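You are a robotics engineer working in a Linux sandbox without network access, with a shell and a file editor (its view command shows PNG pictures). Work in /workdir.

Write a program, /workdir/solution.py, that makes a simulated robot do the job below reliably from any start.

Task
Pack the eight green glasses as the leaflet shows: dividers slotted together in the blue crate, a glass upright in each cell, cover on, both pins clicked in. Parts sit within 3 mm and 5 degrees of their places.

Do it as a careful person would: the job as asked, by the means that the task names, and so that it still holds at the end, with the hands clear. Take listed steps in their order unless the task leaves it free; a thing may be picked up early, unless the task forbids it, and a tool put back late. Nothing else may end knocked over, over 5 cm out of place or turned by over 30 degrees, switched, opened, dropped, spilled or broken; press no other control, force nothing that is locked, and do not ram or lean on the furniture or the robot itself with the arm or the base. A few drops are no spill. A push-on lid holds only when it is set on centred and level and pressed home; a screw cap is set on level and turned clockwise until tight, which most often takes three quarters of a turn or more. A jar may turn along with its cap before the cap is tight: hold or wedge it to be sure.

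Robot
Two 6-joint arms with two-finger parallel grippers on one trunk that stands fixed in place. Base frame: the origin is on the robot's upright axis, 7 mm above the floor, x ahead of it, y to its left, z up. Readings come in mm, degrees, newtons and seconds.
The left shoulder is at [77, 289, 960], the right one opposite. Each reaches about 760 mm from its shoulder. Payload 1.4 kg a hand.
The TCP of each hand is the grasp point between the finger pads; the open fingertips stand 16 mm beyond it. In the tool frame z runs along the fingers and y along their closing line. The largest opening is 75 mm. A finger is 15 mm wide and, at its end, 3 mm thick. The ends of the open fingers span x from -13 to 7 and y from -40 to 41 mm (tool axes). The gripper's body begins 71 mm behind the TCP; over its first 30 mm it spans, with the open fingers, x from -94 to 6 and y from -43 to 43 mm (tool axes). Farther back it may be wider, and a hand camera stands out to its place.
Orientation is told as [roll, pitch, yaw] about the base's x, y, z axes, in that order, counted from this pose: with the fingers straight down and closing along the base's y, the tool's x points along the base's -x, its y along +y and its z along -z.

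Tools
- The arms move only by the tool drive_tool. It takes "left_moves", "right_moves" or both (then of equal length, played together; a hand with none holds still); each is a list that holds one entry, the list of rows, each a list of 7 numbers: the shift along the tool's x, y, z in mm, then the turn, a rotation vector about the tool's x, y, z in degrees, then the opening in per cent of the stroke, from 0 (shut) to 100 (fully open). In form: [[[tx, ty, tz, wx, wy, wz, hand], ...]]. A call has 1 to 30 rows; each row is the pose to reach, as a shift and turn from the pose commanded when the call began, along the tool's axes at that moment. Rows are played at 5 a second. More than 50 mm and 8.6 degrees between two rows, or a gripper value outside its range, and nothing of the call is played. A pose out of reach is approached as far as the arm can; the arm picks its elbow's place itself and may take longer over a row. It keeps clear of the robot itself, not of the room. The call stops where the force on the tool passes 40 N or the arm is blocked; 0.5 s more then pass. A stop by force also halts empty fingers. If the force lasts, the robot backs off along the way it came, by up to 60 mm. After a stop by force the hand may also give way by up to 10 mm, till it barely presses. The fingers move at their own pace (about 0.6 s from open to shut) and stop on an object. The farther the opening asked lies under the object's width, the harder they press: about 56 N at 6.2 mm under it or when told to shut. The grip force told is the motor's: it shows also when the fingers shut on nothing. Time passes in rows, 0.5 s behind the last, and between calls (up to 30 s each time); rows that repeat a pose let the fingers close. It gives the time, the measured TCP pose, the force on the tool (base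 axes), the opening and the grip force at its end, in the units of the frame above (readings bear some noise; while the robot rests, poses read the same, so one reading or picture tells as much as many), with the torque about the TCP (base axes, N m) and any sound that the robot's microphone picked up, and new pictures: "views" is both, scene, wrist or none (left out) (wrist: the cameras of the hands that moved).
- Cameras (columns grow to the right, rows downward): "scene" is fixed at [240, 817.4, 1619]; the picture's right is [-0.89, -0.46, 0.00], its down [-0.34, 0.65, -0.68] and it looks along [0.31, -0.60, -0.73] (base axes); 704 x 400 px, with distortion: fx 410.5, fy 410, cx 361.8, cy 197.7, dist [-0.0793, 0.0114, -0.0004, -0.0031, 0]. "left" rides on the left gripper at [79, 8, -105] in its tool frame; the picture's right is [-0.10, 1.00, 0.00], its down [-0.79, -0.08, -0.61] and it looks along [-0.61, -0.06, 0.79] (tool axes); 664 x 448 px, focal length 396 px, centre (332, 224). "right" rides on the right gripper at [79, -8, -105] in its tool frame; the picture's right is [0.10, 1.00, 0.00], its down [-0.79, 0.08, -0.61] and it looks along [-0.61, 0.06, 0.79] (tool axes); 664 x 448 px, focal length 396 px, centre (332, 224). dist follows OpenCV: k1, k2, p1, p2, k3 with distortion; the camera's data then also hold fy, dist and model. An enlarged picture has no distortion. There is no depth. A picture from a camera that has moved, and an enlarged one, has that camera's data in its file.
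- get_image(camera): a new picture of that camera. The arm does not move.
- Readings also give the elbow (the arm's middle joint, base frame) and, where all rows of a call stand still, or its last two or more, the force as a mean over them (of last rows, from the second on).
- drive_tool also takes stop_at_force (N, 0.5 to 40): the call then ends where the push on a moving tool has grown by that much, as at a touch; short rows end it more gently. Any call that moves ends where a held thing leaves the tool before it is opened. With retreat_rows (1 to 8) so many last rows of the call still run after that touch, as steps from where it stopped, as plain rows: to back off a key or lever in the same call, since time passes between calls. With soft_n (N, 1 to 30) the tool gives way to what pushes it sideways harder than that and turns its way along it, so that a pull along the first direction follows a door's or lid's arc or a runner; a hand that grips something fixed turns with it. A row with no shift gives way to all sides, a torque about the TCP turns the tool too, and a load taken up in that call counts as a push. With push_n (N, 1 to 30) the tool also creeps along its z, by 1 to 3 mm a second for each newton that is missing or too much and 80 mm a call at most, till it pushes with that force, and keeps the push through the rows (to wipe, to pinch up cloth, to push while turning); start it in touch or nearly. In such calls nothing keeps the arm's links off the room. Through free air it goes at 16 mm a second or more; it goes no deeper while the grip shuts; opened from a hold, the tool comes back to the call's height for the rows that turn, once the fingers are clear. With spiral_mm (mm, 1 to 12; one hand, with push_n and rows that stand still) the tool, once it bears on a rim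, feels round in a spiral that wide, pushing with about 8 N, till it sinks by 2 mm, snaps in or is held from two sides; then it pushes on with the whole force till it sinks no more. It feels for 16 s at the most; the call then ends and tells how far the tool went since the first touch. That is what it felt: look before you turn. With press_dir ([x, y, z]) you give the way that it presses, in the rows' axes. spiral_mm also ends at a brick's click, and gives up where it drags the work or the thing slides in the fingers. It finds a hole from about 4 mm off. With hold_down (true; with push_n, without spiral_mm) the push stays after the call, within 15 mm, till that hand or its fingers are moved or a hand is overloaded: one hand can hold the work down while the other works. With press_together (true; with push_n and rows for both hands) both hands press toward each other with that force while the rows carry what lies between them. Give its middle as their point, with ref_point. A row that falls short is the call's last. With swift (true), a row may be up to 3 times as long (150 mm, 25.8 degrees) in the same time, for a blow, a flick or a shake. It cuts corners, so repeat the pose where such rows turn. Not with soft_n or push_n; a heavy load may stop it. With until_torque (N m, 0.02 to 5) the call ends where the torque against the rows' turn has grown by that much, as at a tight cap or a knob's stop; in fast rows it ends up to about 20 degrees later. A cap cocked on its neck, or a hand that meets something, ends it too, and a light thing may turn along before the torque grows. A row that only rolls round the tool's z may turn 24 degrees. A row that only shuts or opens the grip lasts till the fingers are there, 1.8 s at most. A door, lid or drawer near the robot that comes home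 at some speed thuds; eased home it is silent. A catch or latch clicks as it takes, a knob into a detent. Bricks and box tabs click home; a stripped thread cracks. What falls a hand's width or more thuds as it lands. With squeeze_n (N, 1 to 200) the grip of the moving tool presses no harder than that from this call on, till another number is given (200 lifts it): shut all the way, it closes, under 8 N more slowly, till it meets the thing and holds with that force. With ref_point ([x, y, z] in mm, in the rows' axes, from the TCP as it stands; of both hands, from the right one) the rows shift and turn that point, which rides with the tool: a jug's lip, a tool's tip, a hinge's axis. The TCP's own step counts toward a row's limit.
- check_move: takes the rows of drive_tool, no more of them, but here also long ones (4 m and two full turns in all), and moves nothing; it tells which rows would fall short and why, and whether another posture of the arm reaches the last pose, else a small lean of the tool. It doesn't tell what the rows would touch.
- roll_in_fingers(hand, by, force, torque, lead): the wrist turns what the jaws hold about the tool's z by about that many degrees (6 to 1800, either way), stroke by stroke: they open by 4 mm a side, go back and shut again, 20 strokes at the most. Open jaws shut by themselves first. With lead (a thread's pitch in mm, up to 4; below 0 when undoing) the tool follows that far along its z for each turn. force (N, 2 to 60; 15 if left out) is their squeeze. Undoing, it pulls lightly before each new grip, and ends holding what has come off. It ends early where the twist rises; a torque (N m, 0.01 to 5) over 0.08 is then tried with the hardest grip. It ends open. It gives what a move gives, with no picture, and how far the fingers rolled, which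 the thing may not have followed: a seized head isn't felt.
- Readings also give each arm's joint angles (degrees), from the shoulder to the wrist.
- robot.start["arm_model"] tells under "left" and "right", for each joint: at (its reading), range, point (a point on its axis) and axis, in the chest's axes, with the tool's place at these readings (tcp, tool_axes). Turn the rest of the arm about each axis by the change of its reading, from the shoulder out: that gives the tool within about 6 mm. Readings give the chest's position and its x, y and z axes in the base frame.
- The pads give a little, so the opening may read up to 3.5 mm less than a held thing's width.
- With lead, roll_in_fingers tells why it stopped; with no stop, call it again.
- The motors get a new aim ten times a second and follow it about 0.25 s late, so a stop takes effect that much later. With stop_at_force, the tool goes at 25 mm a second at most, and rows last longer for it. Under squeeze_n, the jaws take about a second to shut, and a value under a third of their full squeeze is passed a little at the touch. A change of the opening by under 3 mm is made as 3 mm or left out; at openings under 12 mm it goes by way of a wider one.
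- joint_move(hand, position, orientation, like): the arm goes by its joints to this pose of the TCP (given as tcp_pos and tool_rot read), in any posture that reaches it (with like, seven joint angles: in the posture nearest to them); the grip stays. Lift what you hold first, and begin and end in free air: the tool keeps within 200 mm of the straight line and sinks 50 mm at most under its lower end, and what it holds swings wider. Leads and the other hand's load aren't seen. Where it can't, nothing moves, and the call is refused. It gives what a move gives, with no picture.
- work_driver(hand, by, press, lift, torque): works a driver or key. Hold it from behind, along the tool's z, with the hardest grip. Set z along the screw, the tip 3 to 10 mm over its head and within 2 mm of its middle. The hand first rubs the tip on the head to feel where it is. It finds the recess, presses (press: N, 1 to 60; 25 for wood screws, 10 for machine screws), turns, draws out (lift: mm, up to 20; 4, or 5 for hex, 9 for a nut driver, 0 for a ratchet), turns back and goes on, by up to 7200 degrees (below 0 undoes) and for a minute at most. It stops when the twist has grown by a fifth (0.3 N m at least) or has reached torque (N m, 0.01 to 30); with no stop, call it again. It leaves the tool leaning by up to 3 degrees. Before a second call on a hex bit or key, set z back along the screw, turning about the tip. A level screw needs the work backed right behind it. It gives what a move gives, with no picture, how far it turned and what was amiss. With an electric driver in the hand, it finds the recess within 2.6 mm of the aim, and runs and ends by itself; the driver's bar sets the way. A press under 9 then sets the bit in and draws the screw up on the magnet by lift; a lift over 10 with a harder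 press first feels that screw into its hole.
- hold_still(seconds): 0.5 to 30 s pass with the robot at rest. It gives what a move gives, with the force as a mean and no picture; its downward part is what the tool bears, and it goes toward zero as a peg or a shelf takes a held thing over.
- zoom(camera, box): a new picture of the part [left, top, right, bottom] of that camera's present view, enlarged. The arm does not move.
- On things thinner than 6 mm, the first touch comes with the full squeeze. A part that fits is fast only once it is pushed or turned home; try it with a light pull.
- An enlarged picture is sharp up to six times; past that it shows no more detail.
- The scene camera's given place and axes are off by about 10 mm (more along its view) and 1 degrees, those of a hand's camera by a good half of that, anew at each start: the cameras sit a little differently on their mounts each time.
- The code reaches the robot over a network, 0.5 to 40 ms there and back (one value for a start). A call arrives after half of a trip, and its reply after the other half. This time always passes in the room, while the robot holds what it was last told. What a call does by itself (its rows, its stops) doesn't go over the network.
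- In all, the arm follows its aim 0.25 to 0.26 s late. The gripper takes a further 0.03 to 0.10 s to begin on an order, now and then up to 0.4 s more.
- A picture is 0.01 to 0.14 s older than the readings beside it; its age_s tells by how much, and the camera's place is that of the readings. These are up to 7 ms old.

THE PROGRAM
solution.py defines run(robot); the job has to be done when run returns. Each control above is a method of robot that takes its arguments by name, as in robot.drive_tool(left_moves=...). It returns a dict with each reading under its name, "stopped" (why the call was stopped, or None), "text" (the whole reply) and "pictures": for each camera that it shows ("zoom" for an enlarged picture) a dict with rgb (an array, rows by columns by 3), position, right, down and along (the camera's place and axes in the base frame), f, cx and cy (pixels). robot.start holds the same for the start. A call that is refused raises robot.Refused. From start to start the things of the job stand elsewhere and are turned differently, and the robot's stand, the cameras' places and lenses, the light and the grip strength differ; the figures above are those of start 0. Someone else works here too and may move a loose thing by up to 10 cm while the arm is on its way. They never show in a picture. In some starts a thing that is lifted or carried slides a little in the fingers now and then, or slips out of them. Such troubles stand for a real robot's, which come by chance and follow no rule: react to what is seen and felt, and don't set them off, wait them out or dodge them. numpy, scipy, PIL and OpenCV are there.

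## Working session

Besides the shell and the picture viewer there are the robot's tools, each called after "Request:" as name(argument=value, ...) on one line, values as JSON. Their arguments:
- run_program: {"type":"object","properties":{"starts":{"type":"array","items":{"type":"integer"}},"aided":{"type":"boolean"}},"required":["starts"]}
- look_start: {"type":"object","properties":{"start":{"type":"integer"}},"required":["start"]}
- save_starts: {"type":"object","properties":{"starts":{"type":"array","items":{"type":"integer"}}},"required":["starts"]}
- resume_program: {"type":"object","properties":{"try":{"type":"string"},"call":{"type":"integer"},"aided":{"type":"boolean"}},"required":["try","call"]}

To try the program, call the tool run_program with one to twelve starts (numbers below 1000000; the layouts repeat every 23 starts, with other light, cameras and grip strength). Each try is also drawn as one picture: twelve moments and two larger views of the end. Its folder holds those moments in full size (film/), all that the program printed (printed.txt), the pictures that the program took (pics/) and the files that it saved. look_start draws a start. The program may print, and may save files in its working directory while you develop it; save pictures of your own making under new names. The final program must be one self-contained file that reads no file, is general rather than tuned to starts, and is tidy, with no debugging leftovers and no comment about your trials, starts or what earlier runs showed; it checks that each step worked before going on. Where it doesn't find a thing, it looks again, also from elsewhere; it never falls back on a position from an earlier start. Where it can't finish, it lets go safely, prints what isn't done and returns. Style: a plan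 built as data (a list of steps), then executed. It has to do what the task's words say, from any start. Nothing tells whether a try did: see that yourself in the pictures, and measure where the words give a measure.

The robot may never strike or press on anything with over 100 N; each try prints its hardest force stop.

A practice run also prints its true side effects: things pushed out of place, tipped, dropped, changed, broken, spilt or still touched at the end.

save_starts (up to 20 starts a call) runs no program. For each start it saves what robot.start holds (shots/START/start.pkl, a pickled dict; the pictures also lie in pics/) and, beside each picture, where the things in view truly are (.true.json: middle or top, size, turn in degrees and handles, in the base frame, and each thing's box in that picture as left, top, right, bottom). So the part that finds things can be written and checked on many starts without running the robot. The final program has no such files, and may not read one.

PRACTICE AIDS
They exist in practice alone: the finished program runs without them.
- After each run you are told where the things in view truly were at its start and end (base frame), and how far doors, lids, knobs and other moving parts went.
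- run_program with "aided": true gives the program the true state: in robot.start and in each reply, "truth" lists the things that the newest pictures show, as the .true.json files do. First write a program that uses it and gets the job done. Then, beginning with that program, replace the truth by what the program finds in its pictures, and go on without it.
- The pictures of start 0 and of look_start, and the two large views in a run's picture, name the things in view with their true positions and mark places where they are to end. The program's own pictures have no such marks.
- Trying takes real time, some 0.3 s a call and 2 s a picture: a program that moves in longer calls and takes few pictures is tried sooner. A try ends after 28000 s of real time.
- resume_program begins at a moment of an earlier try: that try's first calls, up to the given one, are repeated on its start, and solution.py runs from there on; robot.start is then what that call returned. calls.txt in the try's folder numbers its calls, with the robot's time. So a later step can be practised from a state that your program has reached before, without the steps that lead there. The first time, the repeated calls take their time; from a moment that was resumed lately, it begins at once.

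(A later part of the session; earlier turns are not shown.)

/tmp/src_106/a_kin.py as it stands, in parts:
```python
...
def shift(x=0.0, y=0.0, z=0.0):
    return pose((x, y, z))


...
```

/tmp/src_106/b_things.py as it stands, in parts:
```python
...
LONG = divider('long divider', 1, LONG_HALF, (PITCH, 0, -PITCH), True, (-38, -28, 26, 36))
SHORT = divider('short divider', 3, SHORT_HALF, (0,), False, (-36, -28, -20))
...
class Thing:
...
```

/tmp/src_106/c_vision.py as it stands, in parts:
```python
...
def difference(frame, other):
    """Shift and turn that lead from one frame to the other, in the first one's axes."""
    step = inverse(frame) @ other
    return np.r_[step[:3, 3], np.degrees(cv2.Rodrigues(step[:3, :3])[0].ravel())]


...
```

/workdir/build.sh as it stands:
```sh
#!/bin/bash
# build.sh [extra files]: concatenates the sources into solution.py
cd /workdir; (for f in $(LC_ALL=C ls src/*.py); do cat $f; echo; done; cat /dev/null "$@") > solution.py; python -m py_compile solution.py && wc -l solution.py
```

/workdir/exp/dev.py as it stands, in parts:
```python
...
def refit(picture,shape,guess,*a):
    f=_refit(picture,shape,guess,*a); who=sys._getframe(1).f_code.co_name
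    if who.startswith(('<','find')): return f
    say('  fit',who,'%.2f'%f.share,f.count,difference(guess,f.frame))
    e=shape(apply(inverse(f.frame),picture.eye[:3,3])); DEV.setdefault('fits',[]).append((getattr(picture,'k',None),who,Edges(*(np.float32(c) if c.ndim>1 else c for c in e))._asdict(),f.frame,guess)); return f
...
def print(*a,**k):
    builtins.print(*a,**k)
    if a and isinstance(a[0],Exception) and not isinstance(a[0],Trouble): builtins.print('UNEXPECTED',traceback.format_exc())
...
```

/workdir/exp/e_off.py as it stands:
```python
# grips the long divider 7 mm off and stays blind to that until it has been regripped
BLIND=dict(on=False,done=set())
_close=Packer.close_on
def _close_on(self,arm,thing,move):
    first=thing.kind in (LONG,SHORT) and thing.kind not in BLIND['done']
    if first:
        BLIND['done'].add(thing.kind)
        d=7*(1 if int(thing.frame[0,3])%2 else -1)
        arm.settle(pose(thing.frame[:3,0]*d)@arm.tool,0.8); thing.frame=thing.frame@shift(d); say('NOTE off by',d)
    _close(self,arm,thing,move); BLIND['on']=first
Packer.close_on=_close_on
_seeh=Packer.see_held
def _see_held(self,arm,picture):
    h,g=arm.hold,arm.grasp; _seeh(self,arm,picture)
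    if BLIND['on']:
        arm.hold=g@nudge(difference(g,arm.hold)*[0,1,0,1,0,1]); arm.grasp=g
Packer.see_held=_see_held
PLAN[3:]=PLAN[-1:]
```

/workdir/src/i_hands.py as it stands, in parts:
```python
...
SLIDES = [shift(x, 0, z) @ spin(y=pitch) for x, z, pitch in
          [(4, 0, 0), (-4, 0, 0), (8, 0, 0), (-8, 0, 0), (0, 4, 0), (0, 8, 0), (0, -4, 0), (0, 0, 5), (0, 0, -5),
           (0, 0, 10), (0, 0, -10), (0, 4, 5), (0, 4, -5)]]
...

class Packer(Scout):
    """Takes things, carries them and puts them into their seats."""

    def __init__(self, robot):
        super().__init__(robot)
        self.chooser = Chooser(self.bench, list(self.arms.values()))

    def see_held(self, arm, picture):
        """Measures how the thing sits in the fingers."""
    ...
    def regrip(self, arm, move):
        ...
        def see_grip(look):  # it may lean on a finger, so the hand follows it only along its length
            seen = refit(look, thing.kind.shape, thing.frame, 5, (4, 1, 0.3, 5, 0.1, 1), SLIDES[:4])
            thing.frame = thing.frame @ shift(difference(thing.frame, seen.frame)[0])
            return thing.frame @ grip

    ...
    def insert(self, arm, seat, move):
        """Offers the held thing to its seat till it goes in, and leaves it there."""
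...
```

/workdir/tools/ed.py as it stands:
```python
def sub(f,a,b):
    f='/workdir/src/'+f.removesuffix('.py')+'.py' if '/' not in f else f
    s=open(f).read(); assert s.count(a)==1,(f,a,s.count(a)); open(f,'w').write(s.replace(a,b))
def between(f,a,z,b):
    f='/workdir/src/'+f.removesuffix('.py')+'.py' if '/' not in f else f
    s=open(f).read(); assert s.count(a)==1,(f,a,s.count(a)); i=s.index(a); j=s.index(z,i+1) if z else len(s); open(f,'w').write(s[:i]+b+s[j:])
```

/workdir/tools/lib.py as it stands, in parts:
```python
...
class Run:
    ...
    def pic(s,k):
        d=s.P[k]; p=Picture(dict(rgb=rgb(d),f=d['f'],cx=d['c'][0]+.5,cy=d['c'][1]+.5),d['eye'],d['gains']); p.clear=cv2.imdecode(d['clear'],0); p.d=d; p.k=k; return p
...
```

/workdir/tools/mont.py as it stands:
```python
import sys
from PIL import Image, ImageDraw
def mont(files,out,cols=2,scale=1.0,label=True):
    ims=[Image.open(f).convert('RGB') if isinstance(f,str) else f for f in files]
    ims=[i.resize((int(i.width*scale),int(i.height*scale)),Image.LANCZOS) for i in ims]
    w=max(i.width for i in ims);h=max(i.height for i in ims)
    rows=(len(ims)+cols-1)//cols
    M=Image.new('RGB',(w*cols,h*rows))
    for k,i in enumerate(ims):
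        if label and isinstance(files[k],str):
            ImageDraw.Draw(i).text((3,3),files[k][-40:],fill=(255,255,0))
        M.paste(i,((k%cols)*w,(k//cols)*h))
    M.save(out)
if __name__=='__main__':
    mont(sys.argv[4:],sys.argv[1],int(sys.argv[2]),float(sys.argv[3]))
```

```bash
cd /workdir && python3 - <<'E'
import sys; sys.path.insert(0,'tools')
from ed import *
sub('i_hands',"""            seen = refit(look, thing.kind.shape, thing.frame, 5, (4, 1, 0.3, 5, 0.1, 1), SLIDES[:4])
            thing.frame = thing.frame @ shift(difference(thing.frame, seen.frame)[0])
""","""            thing.frame = thing.frame @ shift(lengthwise(look, thing))
""")
sub('i_hands',"""class Packer(Scout):""",'''def lengthwise(picture, thing):
    """How far along its length a divider stands from where it should; far off, only a sharp match counts."""
    def seen(x, play, jumps=()):
        return refit(picture, thing.kind.shape, thing.frame @ shift(x), 5, (play, 1, 0.3, 5, 0.1, 1), jumps)

    places = np.arange(-24, 25, 1.5)
    shares = np.array([seen(x, 0.1).share for x in places])
    near = seen(0, 4, SLIDES[:4])
    far = seen(places[np.argmax(shares - ndimage.median_filter(shares, 9, mode='nearest'))], 4)
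    found = far if far.share > near.share + 0.06 and far.count > near.count else near
    return difference(thing.frame, found.frame)[0]


class Packer(Scout):''')
sub('exp/e_off.py',"d=7*(1 if int(thing.frame[0,3])%2 else -1)","d=-7")
E
cat > tools/t_regrip.py <<'E'
from lib import *
for run in sorted(glob.glob('runs/11[12]_start*')):
    R=Run(run)
    for k,who,e,frame,guess in R.D['fits']:
        if who!='see_grip': continue
        kind=LONG if np.ptp(e['points'][:,0])>200 else SHORT
        new,old=lengthwise(R.pic(k),Thing(kind,guess)),difference(guess,frame)[0]
        if abs(new-old)>.5: print(run,k,kind.name,'%.1f -> %.1f'%(old,new))
E
python3 tools/t_regrip.py; sed -i "s/if who.startswith(('<','find')): return f/if who.startswith(('<','find')) or who=='seen' and a[1][0]<1: return f/" exp/dev.py; ./build.sh exp/dev.py exp/e_off.py
```

```text
runs/111_start328 56 long divider -2.9 -> 12.0
runs/111_start328 66 long divider 5.2 -> 18.9
runs/112_start315 51 long divider -3.4 -> 12.2
runs/112_start315 61 long divider -0.0 -> 16.8
runs/112_start315 70 long divider 0.8 -> 21.8
2590 solution.py
```

Request:
run_program(starts=[315,331,328,325], aided=true)

```text
start 315: the program ran to its end; ended at 293 s after 196 calls; force stops 0; side effects: none; picture: runs/113_start315/film.png
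truly, at the start (base frame, mm): blue glass crate middle [422.0, 201.0, 762.0], turned -33.0 degrees; long divider middle [365.0, 566.0, 767.0], turned 17.0 degrees; short divider middle [424.0, 629.0, 767.0], turned 17.0 degrees; short divider middle [280.0, 584.0, 767.0], turned 17.0 degrees; short divider middle [339.0, 647.0, 767.0], turned 17.0 degrees; green dessert glass middle [595.0, -14.0, 780.0], turned -82.0 degrees; green dessert glass middle [606.0, -94.0, 780.0], turned -82.0 degrees; green dessert glass middle [638.0, -161.0, 780.0], turned -95.0 degrees; green dessert glass middle [516.0, -26.0, 780.0], turned -82.0 degrees; green dessert glass middle [527.0, -105.0, 780.0], turned -82.0 degrees; green dessert glass middle [375.0, -65.0, 780.0], turned 0.0 degrees; green dessert glass middle [437.0, -37.0, 780.0], turned -82.0 degrees; green dessert glass middle [402.0, -169.0, 780.0], turned 7.0 degrees; clear crate cover middle [393.0, 475.0, 780.0], turned 17.0 degrees; red locking pin middle [479.0, -193.0, 769.0], turned -82.0 degrees; red locking pin middle [577.0, -182.0, 757.0], turned -75.0 degrees
truly, at the end (base frame, mm): blue glass crate middle [364.0, 176.0, 762.0], turned -72.0 degrees; long divider middle [363.0, 176.0, 763.0], turned -72.0 degrees; short divider middle [424.0, 629.0, 767.0], turned 17.0 degrees; short divider middle [280.0, 584.0, 767.0], turned 17.0 degrees; short divider middle [339.0, 647.0, 767.0], turned 17.0 degrees; green dessert glass middle [595.0, -14.0, 780.0], turned -82.0 degrees; green dessert glass middle [606.0, -94.0, 780.0], turned -82.0 degrees; green dessert glass middle [638.0, -161.0, 780.0], turned -95.0 degrees; green dessert glass middle [516.0, -26.0, 780.0], turned -82.0 degrees;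 green dessert glass middle [527.0, -105.0, 780.0], turned -82.0 degrees; green dessert glass middle [375.0, -65.0, 780.0], turned 0.0 degrees; green dessert glass middle [437.0, -37.0, 780.0], turned -82.0 degrees; green dessert glass middle [402.0, -169.0, 780.0], turned 7.0 degrees; clear crate cover middle [393.0, 475.0, 780.0], turned 17.0 degrees; red locking pin middle [479.0, -193.0, 769.0], turned -82.0 degrees; red locking pin middle [577.0, -182.0, 757.0], turned -75.0 degrees

start 331: the program ran to its end; ended at 282 s after 183 calls; force stops 0; side effects: none; picture: runs/113_start331/film.png
truly, at the start (base frame, mm): blue glass crate middle [417.0, -93.0, 773.0], turned -143.0 degrees; long divider middle [504.0, 255.0, 778.0], turned -14.0 degrees; short divider middle [587.0, 278.0, 778.0], turned -14.0 degrees; short divider middle [441.0, 314.0, 778.0], turned -14.0 degrees; short divider middle [524.0, 337.0, 778.0], turned -14.0 degrees; green dessert glass middle [480.0, -365.0, 791.0], turned -106.0 degrees; green dessert glass middle [458.0, -442.0, 791.0], turned -106.0 degrees; green dessert glass middle [436.0, -519.0, 791.0], turned -106.0 degrees; green dessert glass middle [352.0, -334.0, 791.0], turned -34.0 degrees; green dessert glass middle [381.0, -420.0, 791.0], turned -106.0 degrees; green dessert glass middle [376.0, -490.0, 791.0], turned -103.0 degrees; green dessert glass middle [234.0, -397.0, 791.0], turned 160.0 degrees; green dessert glass middle [298.0, -444.0, 791.0], turned -179.0 degrees; clear crate cover middle [481.0, 162.0, 790.0], turned -14.0 degrees; red locking pin middle [155.0, -497.0, 759.0], turned -154.0 degrees; red locking pin middle [285.0, -320.0, 767.0], turned 0.0 degrees
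truly, at the end (base frame, mm): blue glass crate middle [389.0, -83.0, 773.0], turned -102.0 degrees; long divider middle [389.0, -83.0, 774.0], turned -102.0 degrees; short divider middle [587.0, 278.0, 778.0], turned -14.0 degrees; short divider middle [441.0, 314.0, 778.0], turned -14.0 degrees; short divider middle [524.0, 337.0, 778.0], turned -14.0 degrees; green dessert glass middle [480.0, -365.0, 791.0], turned -106.0 degrees; green dessert glass middle [458.0, -442.0, 791.0], turned -106.0 degrees; green dessert glass middle [436.0, -519.0, 791.0], turned -106.0 degrees; green dessert glass middle [352.0, -334.0, 791.0], turned -34.0 degrees; green dessert glass middle [381.0, -420.0, 791.0], turned -106.0 degrees; green dessert glass middle [376.0, -490.0, 791.0], turned -103.0 degrees; green dessert glass middle [234.0, -397.0, 791.0], turned 160.0 degrees; green dessert glass middle [298.0, -444.0, 791.0], turned -179.0 degrees; clear crate cover middle [481.0, 162.0, 790.0], turned -14.0 degrees; red locking pin middle [155.0, -497.0, 759.0], turned -154.0 degrees; red locking pin middle [285.0, -320.0, 767.0], turned 0.0 degrees

start 328: the program ran to its end; ended at 320 s after 201 calls; force stops 0; side effects: none; picture: runs/113_start328/film.png
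truly, at the start (base frame, mm): blue glass crate middle [488.0, 59.0, 769.0], turned 176.0 degrees; long divider middle [562.0, 354.0, 774.0], turned -9.0 degrees; short divider middle [643.0, 384.0, 774.0], turned -9.0 degrees; short divider middle [494.0, 407.0, 774.0], turned -9.0 degrees; short divider middle [575.0, 437.0, 774.0], turned -9.0 degrees; green dessert glass middle [513.0, -258.0, 787.0], turned -103.0 degrees; green dessert glass middle [495.0, -336.0, 787.0], turned -103.0 degrees; green dessert glass middle [529.0, -424.0, 784.0], turned -90.0 degrees; green dessert glass middle [459.0, -181.0, 782.0], turned 174.0 degrees; green dessert glass middle [417.0, -319.0, 787.0], turned -103.0 degrees; green dessert glass middle [407.0, -409.0, 787.0], turned -80.0 degrees; green dessert glass middle [374.0, -203.0, 787.0], turned -100.0 degrees; green dessert glass middle [271.0, -225.0, 784.0], turned -52.0 degrees; clear crate cover middle [547.0, 259.0, 786.0], turned -9.0 degrees; red locking pin middle [343.0, -284.0, 763.0], turned -40.0 degrees; glass board middle [403.0, -315.0, 758.0], turned -103.0 degrees
truly, at the end (base frame, mm): blue glass crate middle [380.0, 12.0, 769.0], turned 78.0 degrees; long divider middle [380.0, 13.0, 770.0], turned -102.0 degrees; short divider middle [643.0, 384.0, 774.0], turned -9.0 degrees; short divider middle [494.0, 407.0, 774.0], turned -9.0 degrees; short divider middle [575.0, 437.0, 774.0], turned -9.0 degrees; green dessert glass middle [513.0, -258.0, 787.0], turned -103.0 degrees; green dessert glass middle [495.0, -336.0, 787.0], turned -103.0 degrees; green dessert glass middle [529.0, -424.0, 784.0], turned -90.0 degrees; green dessert glass middle [459.0, -181.0, 782.0], turned 174.0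 degrees; green dessert glass middle [417.0, -319.0, 787.0], turned -103.0 degrees; green dessert glass middle [407.0, -409.0, 787.0], turned -80.0 degrees; green dessert glass middle [374.0, -203.0, 787.0], turned -100.0 degrees; green dessert glass middle [271.0, -225.0, 784.0], turned -52.0 degrees; clear crate cover middle [547.0, 259.0, 786.0], turned -9.0 degrees; red locking pin middle [277.0, -336.0, 763.0], turned -107.0 degrees; red locking pin middle [343.0, -284.0, 763.0], turned -40.0 degrees

start 325: the program ran to its end; ended at 234 s after 153 calls; force stops 0; side effects: none; picture: runs/113_start325/film.png
truly, at the start (base frame, mm): blue glass crate middle [387.0, 21.0, 766.0], turned 82.0 degrees; long divider middle [383.0, 392.0, 771.0], turned 7.0 degrees; short divider middle [453.0, 442.0, 771.0], turned 7.0 degrees; short divider middle [304.0, 425.0, 771.0], turned 7.0 degrees; short divider middle [374.0, 475.0, 771.0], turned 7.0 degrees; green dessert glass middle [551.0, -202.0, 784.0], turned -85.0 degrees; green dessert glass middle [576.0, -269.0, 784.0], turned 175.0 degrees; green dessert glass middle [619.0, -353.0, 781.0], turned -62.0 degrees; green dessert glass middle [471.0, -209.0, 784.0], turned -85.0 degrees; green dessert glass middle [477.0, -288.0, 784.0], turned -85.0 degrees; green dessert glass middle [484.0, -368.0, 784.0], turned -85.0 degrees; green dessert glass middle [391.0, -215.0, 784.0], turned -85.0 degrees; green dessert glass middle [358.0, -302.0, 784.0], turned -29.0 degrees; clear crate cover middle [394.0, 296.0, 784.0], turned 7.0 degrees; red locking pin middle [550.0, -349.0, 761.0], turned 12.0 degrees; red locking pin middle [348.0, -406.0, 761.0], turned -136.0 degrees
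truly, at the end (base frame, mm): blue glass crate middle [387.0, 21.0, 766.0], turned 82.0 degrees; long divider middle [387.0, 21.0, 767.0], turned -98.0 degrees; short divider middle [453.0, 442.0, 771.0], turned 7.0 degrees; short divider middle [304.0, 425.0, 771.0], turned 7.0 degrees; short divider middle [374.0, 475.0, 771.0], turned 7.0 degrees; green dessert glass middle [551.0, -202.0, 784.0], turned -85.0 degrees; green dessert glass middle [576.0, -269.0, 784.0], turned 175.0 degrees; green dessert glass middle [619.0, -353.0, 781.0], turned -62.0 degrees; green dessert glass middle [471.0, -209.0, 784.0], turned -85.0 degrees; green dessert glass middle [477.0, -288.0, 784.0], turned -85.0 degrees; green dessert glass middle [484.0, -368.0, 784.0], turned -85.0 degrees; green dessert glass middle [391.0, -215.0, 784.0], turned -85.0 degrees; green dessert glass middle [358.0, -302.0, 784.0], turned -29.0 degrees; clear crate cover middle [394.0, 296.0, 784.0], turned 7.0 degrees; red locking pin middle [550.0, -349.0, 761.0], turned 12.0 degrees; red locking pin middle [348.0, -406.0, 761.0], turned -136.0 degrees
```

```bash
cd /workdir && grep -c REGRIP runs/113_*/out.txt; ./build.sh && cp solution.py /tmp/solution_114.py && rm -rf /tmp/src_114 && cp -r src /tmp/src_114 && diff /tmp/solution_106.py solution.py; grep -nE "truth|open\(|pickle|DEV|BLIND" solution.py; awk 'length>130' solution.py
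```

```text
runs/113_start315/out.txt:1
runs/113_start325/out.txt:1
runs/113_start328/out.txt:1
runs/113_start331/out.txt:1
2457 solution.py
1646c1646,1647
<             indirect = taking.min() + leavings[..., possible].min((1, 2)) + (STOPOVER if kind.round else NEVER)
---
>             onward = leavings.min((1, 2), where=possible, initial=3 * NEVER)
>             indirect = taking.min() + onward + (STOPOVER if kind.round else NEVER)
2043a2045,2057
> def lengthwise(picture, thing):
>     """How far along its length a divider stands from where it should; far off, only a sharp match counts."""
>     def seen(x, play, jumps=()):
>         return refit(picture, thing.kind.shape, thing.frame @ shift(x), 5, (play, 1, 0.3, 5, 0.1, 1), jumps)
> 
>     places = np.arange(-24, 25, 1.5)
>     shares = np.array([seen(x, 0.1).share for x in places])
>     near = seen(0, 4, SLIDES[:4])
>     far = seen(places[np.argmax(shares - ndimage.median_filter(shares, 9, mode='nearest'))], 4)
>     found = far if far.share > near.share + 0.06 and far.count > near.count else near
>     return difference(thing.frame, found.frame)[0]
> 
> 
2116,2117c2130
<             seen = refit(look, thing.kind.shape, thing.frame, 5, (4, 1, 0.3, 5, 0.1, 1), SLIDES[:4])
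<             thing.frame = thing.frame @ shift(difference(thing.frame, seen.frame)[0])
---
>             thing.frame = thing.frame @ shift(lengthwise(look, thing))
2124,2125c2137,2138
<         arm.slide(raised(arm.tool, 35))
<         self.bench.travel(arm, raised(frame @ grip, thing.kind.lift + 20))
---
>         arm.slide(raised(arm.tool, 70))  # if it has turned in the fingers, one end hangs low
>         self.bench.travel(arm, raised(frame @ grip, thing.kind.lift + 50))
2127c2140,2146
<         arm.slide(raised(frame @ grip, 5), 6)
---
>         for height in (5, -10, -25):  # pressed onto the board, it turns level again
>             arm.slide(raised(frame @ grip, height), 6)
>             if np.linalg.norm(difference(arm.tool, frame @ grip)[:3]) < 14:
>                 break
>         else:
>             raise Trouble(f'the {thing.kind.name} does not come to stand beside its rack')
>         arm.press(0)
```

Request:
run_program(starts=[335,337,338,340,342,344,346,348,349,351,354,357])

```text
start 335: the program ran to its end; ended at 1018 s after 740 calls; force stops 0; side effects: none; picture: runs/114_start335/film.png
truly, at the start (base frame, mm): blue glass crate middle [484.0, 236.0, 759.0], turned 149.0 degrees; long divider middle [420.0, 583.0, 764.0], turned 15.0 degrees; short divider middle [482.0, 643.0, 764.0], turned 15.0 degrees; short divider middle [336.0, 605.0, 764.0], turned 15.0 degrees; short divider middle [398.0, 665.0, 764.0], turned 15.0 degrees; green dessert glass middle [596.0, 2.0, 777.0], turned -79.0 degrees; green dessert glass middle [632.0, -68.0, 777.0], turned 55.0 degrees; green dessert glass middle [627.0, -155.0, 777.0], turned -79.0 degrees; green dessert glass middle [526.0, 10.0, 777.0], turned 27.0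 degrees; green dessert glass middle [551.0, -87.0, 777.0], turned 21.0 degrees; green dessert glass middle [549.0, -171.0, 777.0], turned -79.0 degrees; green dessert glass middle [410.0, 1.0, 777.0], turned 38.0 degrees; green dessert glass middle [433.0, -93.0, 777.0], turned -170.0 degrees; clear crate cover middle [444.0, 490.0, 776.0], turned 15.0 degrees; red locking pin middle [395.0, -195.0, 747.0], turned 130.0 degrees; red locking pin middle [431.0, -194.0, 766.0], turned -79.0 degrees
truly, at the end (base frame, mm): blue glass crate middle [372.0, 213.0, 759.0], turned 101.0 degrees; long divider middle [372.0, 213.0, 760.0], turned -79.0 degrees; short divider middle [384.0, 150.0, 760.0], turned 10.0 degrees; short divider middle [360.0, 276.0, 760.0], turned 10.0 degrees; short divider middle [372.0, 213.0, 760.0], turned 10.0 degrees; green dessert glass middle [407.0, 186.0, 773.0], turned -57.0 degrees; green dessert glass middle [337.0, 239.0, 773.0], turned 94.0 degrees; green dessert glass middle [348.0, 176.0, 773.0], turned -35.0 degrees; green dessert glass middle [395.0, 251.0, 773.0], turned 36.0 degrees; green dessert glass middle [419.0, 124.0, 773.0], turned 45.0 degrees; green dessert glass middle [361.0, 114.0, 773.0], turned -46.0 degrees; green dessert glass middle [325.0, 302.0, 773.0], turned 126.0 degrees; green dessert glass middle [383.0, 312.0, 773.0], turned -154.0 degrees; clear crate cover middle [372.0, 212.0, 804.0], turned -79.0 degrees; red locking pin middle [400.0, 63.0, 781.0], turned -61.0 degrees; red locking pin middle [344.0, 362.0, 781.0], turned -80.0 degrees

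start 337: the program ran to its end; ended at 1419 s after 996 calls; force stops 0; side effects: none; picture: runs/114_start337/film.png
truly, at the start (base frame, mm): blue glass crate middle [537.0, -241.0, 756.0], turned 144.0 degrees; long divider middle [614.0, 148.0, 761.0], turned -13.0 degrees; short divider middle [697.0, 172.0, 761.0], turned -13.0 degrees; short divider middle [550.0, 206.0, 761.0], turned -13.0 degrees; short divider middle [633.0, 230.0, 761.0], turned -13.0 degrees; green dessert glass middle [586.0, -461.0, 774.0], turned -103.0 degrees; green dessert glass middle [568.0, -539.0, 774.0], turned -103.0 degrees; green dessert glass middle [409.0, -368.0, 772.0], turned -98.0 degrees; green dessert glass middle [515.0, -431.0, 774.0], turned -157.0 degrees; green dessert glass middle [490.0, -520.0, 774.0], turned -103.0 degrees; green dessert glass middle [471.0, -598.0, 774.0], turned -103.0 degrees; green dessert glass middle [316.0, -545.0, 771.0], turned -78.0 degrees; green dessert glass middle [412.0, -502.0, 774.0], turned -103.0 degrees; clear crate cover middle [592.0, 54.0, 773.0], turned -13.0 degrees; red locking pin middle [560.0, -598.0, 751.0], turned -12.0 degrees; red locking pin middle [310.0, -481.0, 743.0], turned 16.0 degrees
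truly, at the end (base frame, mm): blue glass crate middle [488.0, -196.0, 756.0], turned 114.0 degrees; long divider middle [488.0, -196.0, 757.0], turned -66.0 degrees; short divider middle [488.0, -196.0, 757.0], turned -156.0 degrees; short divider middle [462.0, -138.0, 757.0], turned -156.0 degrees; short divider middle [514.0, -255.0, 757.0], turned -156.0 degrees; green dessert glass middle [554.0, -272.0, 770.0], turned -98.0 degrees; green dessert glass middle [529.0, -213.0, 770.0], turned -94.0 degrees; green dessert glass middle [476.0, -97.0, 770.0], turned -103.0 degrees; green dessert glass middle [500.0, -296.0, 770.0], turned -152.0 degrees; green dessert glass middle [474.0, -238.0, 770.0], turned -88.0 degrees; green dessert glass middle [502.0, -155.0, 770.0], turned -82.0 degrees; green dessert glass middle [422.0, -122.0, 770.0], turned -1.0 degrees; green dessert glass middle [448.0, -179.0, 770.0], turned -90.0 degrees; clear crate cover middle [487.0, -196.0, 801.0], turned -66.0 degrees; red locking pin middle [426.0, -57.0, 779.0], turned 134.0 degrees; glass board middle [475.0, -517.0, 745.0], turned -103.0 degrees

start 338: the program ran to its end; ended at 981 s after 702 calls; force stops 0; side effects: none; picture: runs/114_start338/film.png
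truly, at the start (base frame, mm): blue glass crate middle [422.0, 202.0, 756.0], turned -33.0 degrees; long divider middle [364.0, 566.0, 761.0], turned 17.0 degrees; short divider middle [423.0, 629.0, 761.0], turned 17.0 degrees; short divider middle [280.0, 584.0, 761.0], turned 17.0 degrees; short divider middle [339.0, 647.0, 761.0], turned 17.0 degrees; green dessert glass middle [595.0, -14.0, 774.0], turned -82.0 degrees; green dessert glass middle [606.0, -93.0, 774.0], turned -82.0 degrees; green dessert glass middle [639.0, -161.0, 774.0], turned -95.0 degrees; green dessert glass middle [516.0, -26.0, 774.0], turned -82.0 degrees; green dessert glass middle [527.0, -105.0, 774.0], turned -82.0 degrees; green dessert glass middle [375.0, -65.0, 774.0], turned 0.0 degrees; green dessert glass middle [437.0, -37.0, 774.0], turned -82.0 degrees; green dessert glass middle [402.0, -169.0, 774.0], turned 7.0 degrees; clear crate cover middle [393.0, 475.0, 774.0], turned 17.0 degrees; red locking pin middle [480.0, -193.0, 763.0], turned -82.0 degrees; red locking pin middle [577.0, -181.0, 751.0], turned -75.0 degrees
truly, at the end (base frame, mm): blue glass crate middle [359.0, 175.0, 756.0], turned -73.0 degrees; long divider middle [359.0, 174.0, 757.0], turned -73.0 degrees; short divider middle [378.0, 114.0, 757.0], turned 18.0 degrees; short divider middle [340.0, 236.0, 757.0], turned 18.0 degrees; short divider middle [359.0, 175.0, 757.0], turned 18.0 degrees; green dessert glass middle [302.0, 258.0, 770.0], turned -43.0 degrees; green dessert glass middle [397.0, 152.0, 770.0], turned -47.0 degrees; green dessert glass middle [322.0, 197.0, 770.0], turned -53.0 degrees; green dessert glass middle [417.0, 92.0, 770.0], turned -59.0 degrees; green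 dessert glass middle [340.0, 134.0, 770.0], turned -46.0 degrees; green dessert glass middle [359.0, 275.0, 770.0], turned 25.0 degrees; green dessert glass middle [377.0, 214.0, 770.0], turned -66.0 degrees; green dessert glass middle [360.0, 74.0, 770.0], turned 49.0 degrees; clear crate cover middle [359.0, 175.0, 802.0], turned -73.0 degrees; red locking pin middle [313.0, 320.0, 778.0], turned -91.0 degrees; red locking pin middle [404.0, 29.0, 779.0], turned -80.0 degrees

start 340: the program ran to its end; ended at 1091 s after 759 calls; force stops 0; side effects: none; picture: runs/114_start340/film.png
truly, at the start (base frame, mm): blue glass crate middle [463.0, 153.0, 757.0], turned -1.0 degrees; long divider middle [381.0, 513.0, 762.0], turned 15.0 degrees; short divider middle [442.0, 573.0, 762.0], turned 15.0 degrees; short divider middle [297.0, 534.0, 762.0], turned 15.0 degrees; short divider middle [359.0, 594.0, 762.0], turned 15.0 degrees; green dessert glass middle [624.0, 0.0, 771.0], turned 0.0 degrees; green dessert glass middle [631.0, -138.0, 775.0], turned -78.0 degrees; green dessert glass middle [705.0, -216.0, 772.0], turned 47.0 degrees; green dessert glass middle [524.0, -61.0, 775.0], turned 179.0 degrees; green dessert glass middle [560.0, -139.0, 775.0], turned 123.0 degrees; green dessert glass middle [593.0, -244.0, 775.0], turned 31.0 degrees; green dessert glass middle [390.0, -53.0, 771.0], turned -154.0 degrees; green dessert glass middle [475.0, -173.0, 775.0], turned -78.0 degrees; clear crate cover middle [405.0, 420.0, 774.0], turned 15.0 degrees; red locking pin middle [426.0, -117.0, 752.0], turned 119.0 degrees; red locking pin middle [434.0, -222.0, 752.0], turned -67.0 degrees
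truly, at the end (base frame, mm): blue glass crate middle [458.0, 149.0, 757.0], turned -79.0 degrees; long divider middle [459.0, 149.0, 758.0], turned -79.0 degrees; short divider middle [458.0, 150.0, 758.0], turned 11.0 degrees; short divider middle [446.0, 212.0, 758.0], turned 11.0 degrees; short divider middle [472.0, 87.0, 758.0], turned 11.0 degrees; green dessert glass middle [493.0, 125.0, 771.0], turned 17.0 degrees; green dessert glass middle [423.0, 175.0, 771.0], turned -29.0 degrees; green dessert glass middle [482.0, 187.0, 771.0], turned 53.0 degrees; green dessert glass middle [468.0, 250.0, 771.0], turned -165.0 degrees; green dessert glass middle [436.0, 113.0, 771.0], turned 161.0 degrees; green dessert glass middle [507.0, 62.0, 771.0], turned 81.0 degrees; green dessert glass middle [410.0, 237.0, 771.0], turned -22.0 degrees; green dessert glass middle [449.0, 49.0, 771.0], turned -43.0 degrees; clear crate cover middle [459.0, 149.0, 802.0], turned -78.0 degrees; red locking pin middle [489.0, 0.0, 779.0], turned -69.0 degrees; red locking pin middle [427.0, 298.0, 780.0], turned 110.0 degrees

start 342: the program ran to its end; ended at 1005 s after 736 calls; force stops 0; side effects: none; picture: runs/114_start342/film.png
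truly, at the start (base frame, mm): blue glass crate middle [528.0, 39.0, 754.0], turned 166.0 degrees; long divider middle [511.0, 403.0, 759.0], turned 5.0 degrees; short divider middle [583.0, 450.0, 759.0], turned 5.0 degrees; short divider middle [433.0, 438.0, 759.0], turned 5.0 degrees; short divider middle [505.0, 486.0, 759.0], turned 5.0 degrees; green dessert glass middle [654.0, -271.0, 772.0], turned -83.0 degrees; green dessert glass middle [664.0, -350.0, 772.0], turned -83.0 degrees; green dessert glass middle [574.0, -201.0, 772.0], turned -142.0 degrees; green dessert glass middle [575.0, -280.0, 772.0], turned -83.0 degrees; green dessert glass middle [570.0, -385.0, 772.0], turned -99.0 degrees; green dessert glass middle [445.0, -187.0, 772.0], turned -123.0 degrees; green dessert glass middle [495.0, -290.0, 772.0], turned -83.0 degrees; clear crate cover middle [483.0, 269.0, 771.0], turned -170.0 degrees; red locking pin middle [433.0, -273.0, 748.0], turned -102.0 degrees; red locking pin middle [465.0, -374.0, 761.0], turned -83.0 degrees; divider board middle [514.0, 373.0, 741.0], turned -85.0 degrees
truly, at the end (base frame, mm): blue glass crate middle [507.0, 8.0, 754.0], turned 108.0 degrees; long divider middle [507.0, 8.0, 755.0], turned -72.0 degrees; short divider middle [527.0, -53.0, 755.0], turned 18.0 degrees; short divider middle [488.0, 69.0, 755.0], turned 18.0 degrees; short divider middle [507.0, 8.0, 755.0], turned 18.0 degrees; green dessert glass middle [526.0, 46.0, 768.0], turned -19.0 degrees; green dessert glass middle [545.0, -14.0, 768.0], turned -31.0 degrees; green dessert glass middle [507.0, 108.0, 768.0], turned -25.0 degrees; green dessert glass middle [565.0, -74.0, 768.0], turned -96.0 degrees; green dessert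 glass middle [449.0, 89.0, 768.0], turned -32.0 degrees; green dessert glass middle [469.0, 29.0, 768.0], turned -39.0 degrees; green dessert glass middle [509.0, -92.0, 768.0], turned -161.0 degrees; green dessert glass middle [489.0, -32.0, 768.0], turned -31.0 degrees; clear crate cover middle [507.0, 8.0, 799.0], turned 108.0 degrees; red locking pin middle [460.0, 153.0, 776.0], turned 88.0 degrees; red locking pin middle [554.0, -137.0, 777.0], turned -173.0 degrees

start 344: the program ran to its end; ended at 1152 s after 826 calls; force stops 0; side effects: none; picture: runs/114_start344/film.png
truly, at the start (base frame, mm): blue glass crate middle [503.0, 66.0, 763.0], turned 85.0 degrees; long divider middle [461.0, 441.0, 768.0], turned 8.0 degrees; short divider middle [529.0, 493.0, 768.0], turned 8.0 degrees; short divider middle [381.0, 471.0, 768.0], turned 8.0 degrees; short divider middle [449.0, 524.0, 768.0], turned 8.0 degrees; green dessert glass middle [638.0, -170.0, 781.0], turned -159.0 degrees; green dessert glass middle [643.0, -240.0, 781.0], turned -83.0 degrees; green dessert glass middle [710.0, -336.0, 777.0], turned -119.0 degrees; green dessert glass middle [554.0, -170.0, 781.0], turned -83.0 degrees; green dessert glass middle [563.0, -250.0, 781.0], turned -83.0 degrees; green dessert glass middle [573.0, -338.0, 781.0], turned -159.0 degrees; green dessert glass middle [441.0, -178.0, 781.0], turned -173.0 degrees; green dessert glass middle [495.0, -235.0, 781.0], turned 179.0 degrees; clear crate cover middle [476.0, 346.0, 780.0], turned 8.0 degrees; red locking pin middle [361.0, -306.0, 749.0], turned -1.0 degrees; red locking pin middle [421.0, -231.0, 757.0], turned -167.0 degrees
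truly, at the end (base frame, mm): blue glass crate middle [502.0, 67.0, 763.0], turned 85.0 degrees; long divider middle [502.0, 67.0, 764.0], turned -95.0 degrees; short divider middle [497.0, 3.0, 764.0], turned -5.0 degrees; short divider middle [502.0, 67.0, 764.0], turned -5.0 degrees; short divider middle [507.0, 131.0, 764.0], turned -5.0 degrees; green dessert glass middle [480.0, 164.0, 777.0], turned -130.0 degrees; green dessert glass middle [535.0, 96.0, 777.0], turned -51.0 degrees; green dessert glass middle [540.0, 160.0, 777.0], turned -3.0 degrees; green dessert glass middle [523.0, -32.0, 777.0], turned -65.0 degrees; green dessert glass middle [469.0, 37.0, 777.0], turned -60.0 degrees; green dessert glass middle [528.0, 32.0, 777.0], turned -121.0 degrees; green dessert glass middle [475.0, 102.0, 777.0], turned -139.0 degrees; green dessert glass middle [464.0, -26.0, 777.0], turned -153.0 degrees; clear crate cover middle [502.0, 67.0, 808.0], turned -95.0 degrees; red locking pin middle [515.0, 219.0, 785.0], turned 32.0 degrees; red locking pin middle [489.0, -85.0, 785.0], turned -76.0 degrees
the glass is not where it was

start 346: the program ran to its end; ended at 1052 s after 795 calls; force stops 0; side effects: none; picture: runs/114_start346/film.png
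truly, at the start (base frame, mm): blue glass crate middle [477.0, -85.0, 764.0], turned 0.0 degrees; long divider middle [543.0, 263.0, 769.0], turned -7.0 degrees; short divider middle [622.0, 296.0, 769.0], turned -7.0 degrees; short divider middle [473.0, 313.0, 769.0], turned -7.0 degrees; short divider middle [553.0, 346.0, 769.0], turned -7.0 degrees; green dessert glass middle [560.0, -362.0, 782.0], turned -97.0 degrees; green dessert glass middle [584.0, -269.0, 774.0], turned 145.0 degrees; green dessert glass middle [536.0, -539.0, 782.0], turned 131.0 degrees; green dessert glass middle [461.0, -257.0, 774.0], turned 115.0 degrees; green dessert glass middle [482.0, -379.0, 782.0], turned -119.0 degrees; green dessert glass middle [451.0, -517.0, 782.0], turned -2.0 degrees; green dessert glass middle [401.0, -343.0, 782.0], turned -97.0 degrees; green dessert glass middle [392.0, -423.0, 782.0], turned -97.0 degrees; clear crate cover middle [517.0, 118.0, 781.0], turned 5.0 degrees; red locking pin middle [316.0, -344.0, 752.0], turned 169.0 degrees; red locking pin middle [276.0, -366.0, 750.0], turned 137.0 degrees
truly, at the end (base frame, mm): blue glass crate middle [421.0, -139.0, 764.0], turned 49.0 degrees; long divider middle [421.0, -138.0, 765.0], turned 49.0 degrees; short divider middle [380.0, -187.0, 765.0], turned -41.0 degrees; short divider middle [463.0, -90.0, 765.0], turned -41.0 degrees; green dessert glass middle [462.0, -40.0, 778.0], turned -75.0 degrees; green dessert glass middle [464.0, -135.0, 778.0], turned 140.0 degrees; green dessert glass middle [505.0, -88.0, 778.0], turned 165.0 degrees; green dessert glass middle [383.0, -228.0, 778.0], turned 35.0 degrees; green dessert glass middle [333.0, -192.0, 778.0], turned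 -101.0 degrees; green dessert glass middle [415.0, -97.0, 778.0], turned 36.0 degrees; green dessert glass middle [423.0, -182.0, 778.0], turned -86.0 degrees; green dessert glass middle [378.0, -143.0, 778.0], turned 15.0 degrees; clear crate cover middle [421.0, -138.0, 809.0], turned 49.0 degrees; red locking pin middle [321.0, -254.0, 786.0], turned -104.0 degrees; red locking pin middle [521.0, -24.0, 786.0], turned -98.0 degrees; glass board middle [457.0, -430.0, 753.0], turned -97.0 degrees

start 348: the program ran to its end; ended at 883 s after 660 calls; force stops 0; side effects: none; picture: runs/114_start348/film.png
truly, at the start (base frame, mm): blue glass crate middle [387.0, 21.0, 761.0], turned 82.0 degrees; long divider middle [383.0, 391.0, 766.0], turned 7.0 degrees; short divider middle [453.0, 442.0, 766.0], turned 7.0 degrees; short divider middle [304.0, 425.0, 766.0], turned 7.0 degrees; short divider middle [374.0, 475.0, 766.0], turned 7.0 degrees; green dessert glass middle [551.0, -202.0, 779.0], turned -85.0 degrees; green dessert glass middle [576.0, -270.0, 779.0], turned 175.0 degrees; green dessert glass middle [619.0, -353.0, 775.0], turned -62.0 degrees; green dessert glass middle [471.0, -209.0, 779.0], turned -85.0 degrees; green dessert glass middle [477.0, -288.0, 779.0], turned -85.0 degrees; green dessert glass middle [484.0, -368.0, 779.0], turned -85.0 degrees; green dessert glass middle [391.0, -215.0, 779.0], turned -85.0 degrees; green dessert glass middle [358.0, -302.0, 779.0], turned -29.0 degrees; clear crate cover middle [394.0, 296.0, 778.0], turned 7.0 degrees; red locking pin middle [550.0, -349.0, 755.0], turned 12.0 degrees; red locking pin middle [348.0, -406.0, 755.0], turned -136.0 degrees
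truly, at the end (base frame, mm): blue glass crate middle [387.0, 23.0, 761.0], turned 81.0 degrees; long divider middle [387.0, 23.0, 762.0], turned -99.0 degrees; short divider middle [377.0, -40.0, 762.0], turned -9.0 degrees; short divider middle [396.0, 86.0, 762.0], turned -9.0 degrees; short divider middle [387.0, 23.0, 762.0], turned -9.0 degrees; green dessert glass middle [369.0, 119.0, 775.0], turned -62.0 degrees; green dessert glass middle [420.0, 48.0, 775.0], turned -156.0 degrees; green dessert glass middle [430.0, 112.0, 775.0], turned -26.0 degrees; green dessert glass middle [412.0, -12.0, 775.0], turned -68.0 degrees; green dessert glass middle [360.0, 56.0, 775.0], turned -53.0 degrees; green dessert glass middle [352.0, -3.0, 775.0], turned -42.0 degrees; green dessert glass middle [342.0, -64.0, 775.0], turned -63.0 degrees; green dessert glass middle [401.0, -75.0, 775.0], turned -79.0 degrees; clear crate cover middle [387.0, 23.0, 806.0], turned -99.0 degrees; red locking pin middle [409.0, 174.0, 783.0], turned 53.0 degrees; red locking pin middle [364.0, -128.0, 783.0], turned -116.0 degrees

start 349: the program ran to its end; ended at 916 s after 668 calls; force stops 0; side effects: none; picture: runs/114_start349/film.png
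truly, at the start (base frame, mm): blue glass crate middle [397.0, 205.0, 758.0], turned 55.0 degrees; long divider middle [308.0, 545.0, 763.0], turned 14.0 degrees; short divider middle [370.0, 605.0, 763.0], turned 14.0 degrees; short divider middle [225.0, 568.0, 763.0], turned 14.0 degrees; short divider middle [287.0, 627.0, 763.0], turned 14.0 degrees; green dessert glass middle [562.0, -18.0, 776.0], turned -76.0 degrees; green dessert glass middle [582.0, -95.0, 776.0], turned -76.0 degrees; green dessert glass middle [632.0, -189.0, 776.0], turned 104.0 degrees; green dessert glass middle [482.0, 15.0, 774.0], turned -3.0 degrees; green dessert glass middle [504.0, -115.0, 776.0], turned -76.0 degrees; green dessert glass middle [524.0, -192.0, 776.0], turned -76.0 degrees; green dessert glass middle [327.0, -90.0, 773.0], turned -179.0 degrees; green dessert glass middle [385.0, -152.0, 776.0], turned -79.0 degrees; clear crate cover middle [332.0, 452.0, 776.0], turned 14.0 degrees; red locking pin middle [466.0, -207.0, 765.0], turned -76.0 degrees; red locking pin middle [405.0, -69.0, 753.0], turned 91.0 degrees
truly, at the end (base frame, mm): blue glass crate middle [400.0, 207.0, 758.0], turned 55.0 degrees; long divider middle [401.0, 207.0, 759.0], turned 55.0 degrees; short divider middle [437.0, 260.0, 759.0], turned -35.0 degrees; short divider middle [400.0, 207.0, 759.0], turned -35.0 degrees; short divider middle [364.0, 155.0, 759.0], turned -35.0 degrees; green dessert glass middle [473.0, 266.0, 772.0], turned -39.0 degrees; green dessert glass middle [356.0, 200.0, 772.0], turned -6.0 degrees; green dessert glass middle [402.0, 164.0, 772.0], turned -177.0 degrees; green dessert glass middle [388.0, 247.0, 772.0], turned 9.0 degrees; green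 dessert glass middle [369.0, 115.0, 772.0], turned -97.0 degrees; green dessert glass middle [320.0, 150.0, 772.0], turned 11.0 degrees; green dessert glass middle [425.0, 301.0, 772.0], turned -26.0 degrees; green dessert glass middle [438.0, 213.0, 772.0], turned -20.0 degrees; clear crate cover middle [400.0, 207.0, 804.0], turned 55.0 degrees; red locking pin middle [313.0, 82.0, 781.0], turned -39.0 degrees; red locking pin middle [487.0, 332.0, 781.0], turned 86.0 degrees

start 351: the program ran to its end; ended at 1054 s after 767 calls; force stops 0; side effects: none; picture: runs/114_start351/film.png
truly, at the start (base frame, mm): blue glass crate middle [488.0, 60.0, 770.0], turned 176.0 degrees; long divider middle [562.0, 354.0, 775.0], turned -9.0 degrees; short divider middle [642.0, 384.0, 775.0], turned -9.0 degrees; short divider middle [494.0, 407.0, 775.0], turned -9.0 degrees; short divider middle [575.0, 437.0, 775.0], turned -9.0 degrees; green dessert glass middle [513.0, -258.0, 788.0], turned -103.0 degrees; green dessert glass middle [495.0, -336.0, 788.0], turned -103.0 degrees; green dessert glass middle [529.0, -424.0, 785.0], turned -90.0 degrees; green dessert glass middle [459.0, -180.0, 783.0], turned 174.0 degrees; green dessert glass middle [417.0, -318.0, 788.0], turned -103.0 degrees; green dessert glass middle [407.0, -409.0, 788.0], turned -80.0 degrees; green dessert glass middle [374.0, -203.0, 788.0], turned -100.0 degrees; green dessert glass middle [272.0, -225.0, 785.0], turned -52.0 degrees; clear crate cover middle [547.0, 259.0, 787.0], turned -9.0 degrees; red locking pin middle [277.0, -336.0, 764.0], turned -107.0 degrees; red locking pin middle [343.0, -284.0, 764.0], turned -40.0 degrees
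truly, at the end (base frame, mm): blue glass crate middle [365.0, 12.0, 770.0], turned 84.0 degrees; long divider middle [365.0, 12.0, 771.0], turned -96.0 degrees; short divider middle [372.0, 76.0, 771.0], turned -6.0 degrees; short divider middle [358.0, -51.0, 771.0], turned -7.0 degrees; short divider middle [365.0, 12.0, 771.0], turned -7.0 degrees; green dessert glass middle [324.0, -80.0, 784.0], turned -73.0 degrees; green dessert glass middle [339.0, 48.0, 784.0], turned -62.0 degrees; green dessert glass middle [405.0, 104.0, 784.0], turned -42.0 degrees; green dessert glass middle [346.0, 111.0, 784.0], turned 141.0 degrees; green dessert glass middle [397.0, 40.0, 784.0], turned -67.0 degrees; green dessert glass middle [385.0, -86.0, 784.0], turned -107.0 degrees; green dessert glass middle [332.0, -17.0, 784.0], turned -78.0 degrees; green dessert glass middle [392.0, -22.0, 784.0], turned -15.0 degrees; clear crate cover middle [365.0, 13.0, 815.0], turned -96.0 degrees; red locking pin middle [349.0, -140.0, 792.0], turned -107.0 degrees; red locking pin middle [381.0, 164.0, 792.0], turned 92.0 degrees

start 354: the program ran to its end; ended at 1062 s after 806 calls; force stops 0; side effects: none; picture: runs/114_start354/film.png
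truly, at the start (base frame, mm): blue glass crate middle [417.0, -93.0, 771.0], turned -143.0 degrees; long divider middle [504.0, 255.0, 776.0], turned -14.0 degrees; short divider middle [587.0, 278.0, 776.0], turned -14.0 degrees; short divider middle [441.0, 314.0, 776.0], turned -14.0 degrees; short divider middle [524.0, 337.0, 776.0], turned -14.0 degrees; green dessert glass middle [480.0, -365.0, 789.0], turned -106.0 degrees; green dessert glass middle [458.0, -442.0, 789.0], turned -106.0 degrees; green dessert glass middle [436.0, -519.0, 789.0], turned -106.0 degrees; green dessert glass middle [352.0, -334.0, 789.0], turned -34.0 degrees; green dessert glass middle [381.0, -420.0, 789.0], turned -106.0 degrees; green dessert glass middle [376.0, -490.0, 789.0], turned -103.0 degrees; green dessert glass middle [234.0, -397.0, 789.0], turned 160.0 degrees; green dessert glass middle [298.0, -444.0, 789.0], turned -179.0 degrees; clear crate cover middle [481.0, 162.0, 789.0], turned -14.0 degrees; red locking pin middle [155.0, -497.0, 758.0], turned -154.0 degrees; red locking pin middle [285.0, -320.0, 766.0], turned 0.0 degrees
truly, at the end (base frame, mm): blue glass crate middle [390.0, -82.0, 771.0], turned -102.0 degrees; long divider middle [390.0, -83.0, 772.0], turned -102.0 degrees; short divider middle [377.0, -145.0, 772.0], turned -12.0 degrees; short divider middle [402.0, -20.0, 772.0], turned -12.0 degrees; short divider middle [390.0, -82.0, 772.0], turned -12.0 degrees; green dessert glass middle [400.0, -182.0, 785.0], turned 154.0 degrees; green dessert glass middle [439.0, 5.0, 785.0], turned -61.0 degrees; green dessert glass middle [380.0, 17.0, 785.0], turned -65.0 degrees; green dessert glass middle [367.0, -45.0, 785.0],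 turned 95.0 degrees; green dessert glass middle [426.0, -57.0, 785.0], turned -58.0 degrees; green dessert glass middle [413.0, -120.0, 785.0], turned -31.0 degrees; green dessert glass middle [341.0, -170.0, 785.0], turned -25.0 degrees; green dessert glass middle [354.0, -108.0, 785.0], turned -131.0 degrees; clear crate cover middle [389.0, -83.0, 817.0], turned -102.0 degrees; red locking pin middle [358.0, -232.0, 793.0], turned -112.0 degrees; red locking pin middle [421.0, 67.0, 794.0], turned 86.0 degrees
the glass is not where it was

start 357: the program ran to its end; ended at 995 s after 732 calls; force stops 0; side effects: none; picture: runs/114_start357/film.png
truly, at the start (base frame, mm): blue glass crate middle [491.0, 45.0, 759.0], turned -96.0 degrees; long divider middle [516.0, 406.0, 764.0], turned -5.0 degrees; short divider middle [595.0, 441.0, 764.0], turned -5.0 degrees; short divider middle [445.0, 455.0, 764.0], turned -5.0 degrees; short divider middle [524.0, 490.0, 764.0], turned -5.0 degrees; green dessert glass middle [529.0, -191.0, 777.0], turned -40.0 degrees; green dessert glass middle [501.0, -287.0, 777.0], turned -97.0 degrees; green dessert glass middle [512.0, -366.0, 777.0], turned 43.0 degrees; green dessert glass middle [431.0, -197.0, 777.0], turned -97.0 degrees; green dessert glass middle [422.0, -277.0, 777.0], turned -97.0 degrees; green dessert glass middle [412.0, -356.0, 777.0], turned -97.0 degrees; green dessert glass middle [322.0, -149.0, 777.0], turned 35.0 degrees; green dessert glass middle [323.0, -286.0, 777.0], turned -62.0 degrees; clear crate cover middle [507.0, 311.0, 777.0], turned -5.0 degrees; red locking pin middle [352.0, -349.0, 766.0], turned -97.0 degrees; red locking pin middle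 [264.0, -354.0, 754.0], turned -115.0 degrees
truly, at the end (base frame, mm): blue glass crate middle [491.0, 45.0, 759.0], turned -96.0 degrees; long divider middle [491.0, 46.0, 760.0], turned -96.0 degrees; short divider middle [485.0, -18.0, 760.0], turned -6.0 degrees; short divider middle [491.0, 45.0, 760.0], turned -6.0 degrees; short divider middle [497.0, 109.0, 760.0], turned -6.0 degrees; green dessert glass middle [524.0, 74.0, 773.0], turned -20.0 degrees; green dessert glass middle [470.0, 144.0, 773.0], turned -70.0 degrees; green dessert glass middle [465.0, 80.0, 773.0], turned 83.0 degrees; green dessert glass middle [519.0, 11.0, 773.0], turned -80.0 degrees; green dessert glass middle [512.0, -53.0, 773.0], turned -69.0 degrees; green dessert glass middle [457.0, 16.0, 773.0], turned -61.0 degrees; green dessert glass middle [531.0, 138.0, 773.0], turned 45.0 degrees; green dessert glass middle [452.0, -47.0, 773.0], turned -57.0 degrees; clear crate cover middle [491.0, 45.0, 805.0], turned -95.0 degrees; red locking pin middle [476.0, -106.0, 781.0], turned -175.0 degrees; red locking pin middle [506.0, 197.0, 782.0], turned 78.0 degrees
```

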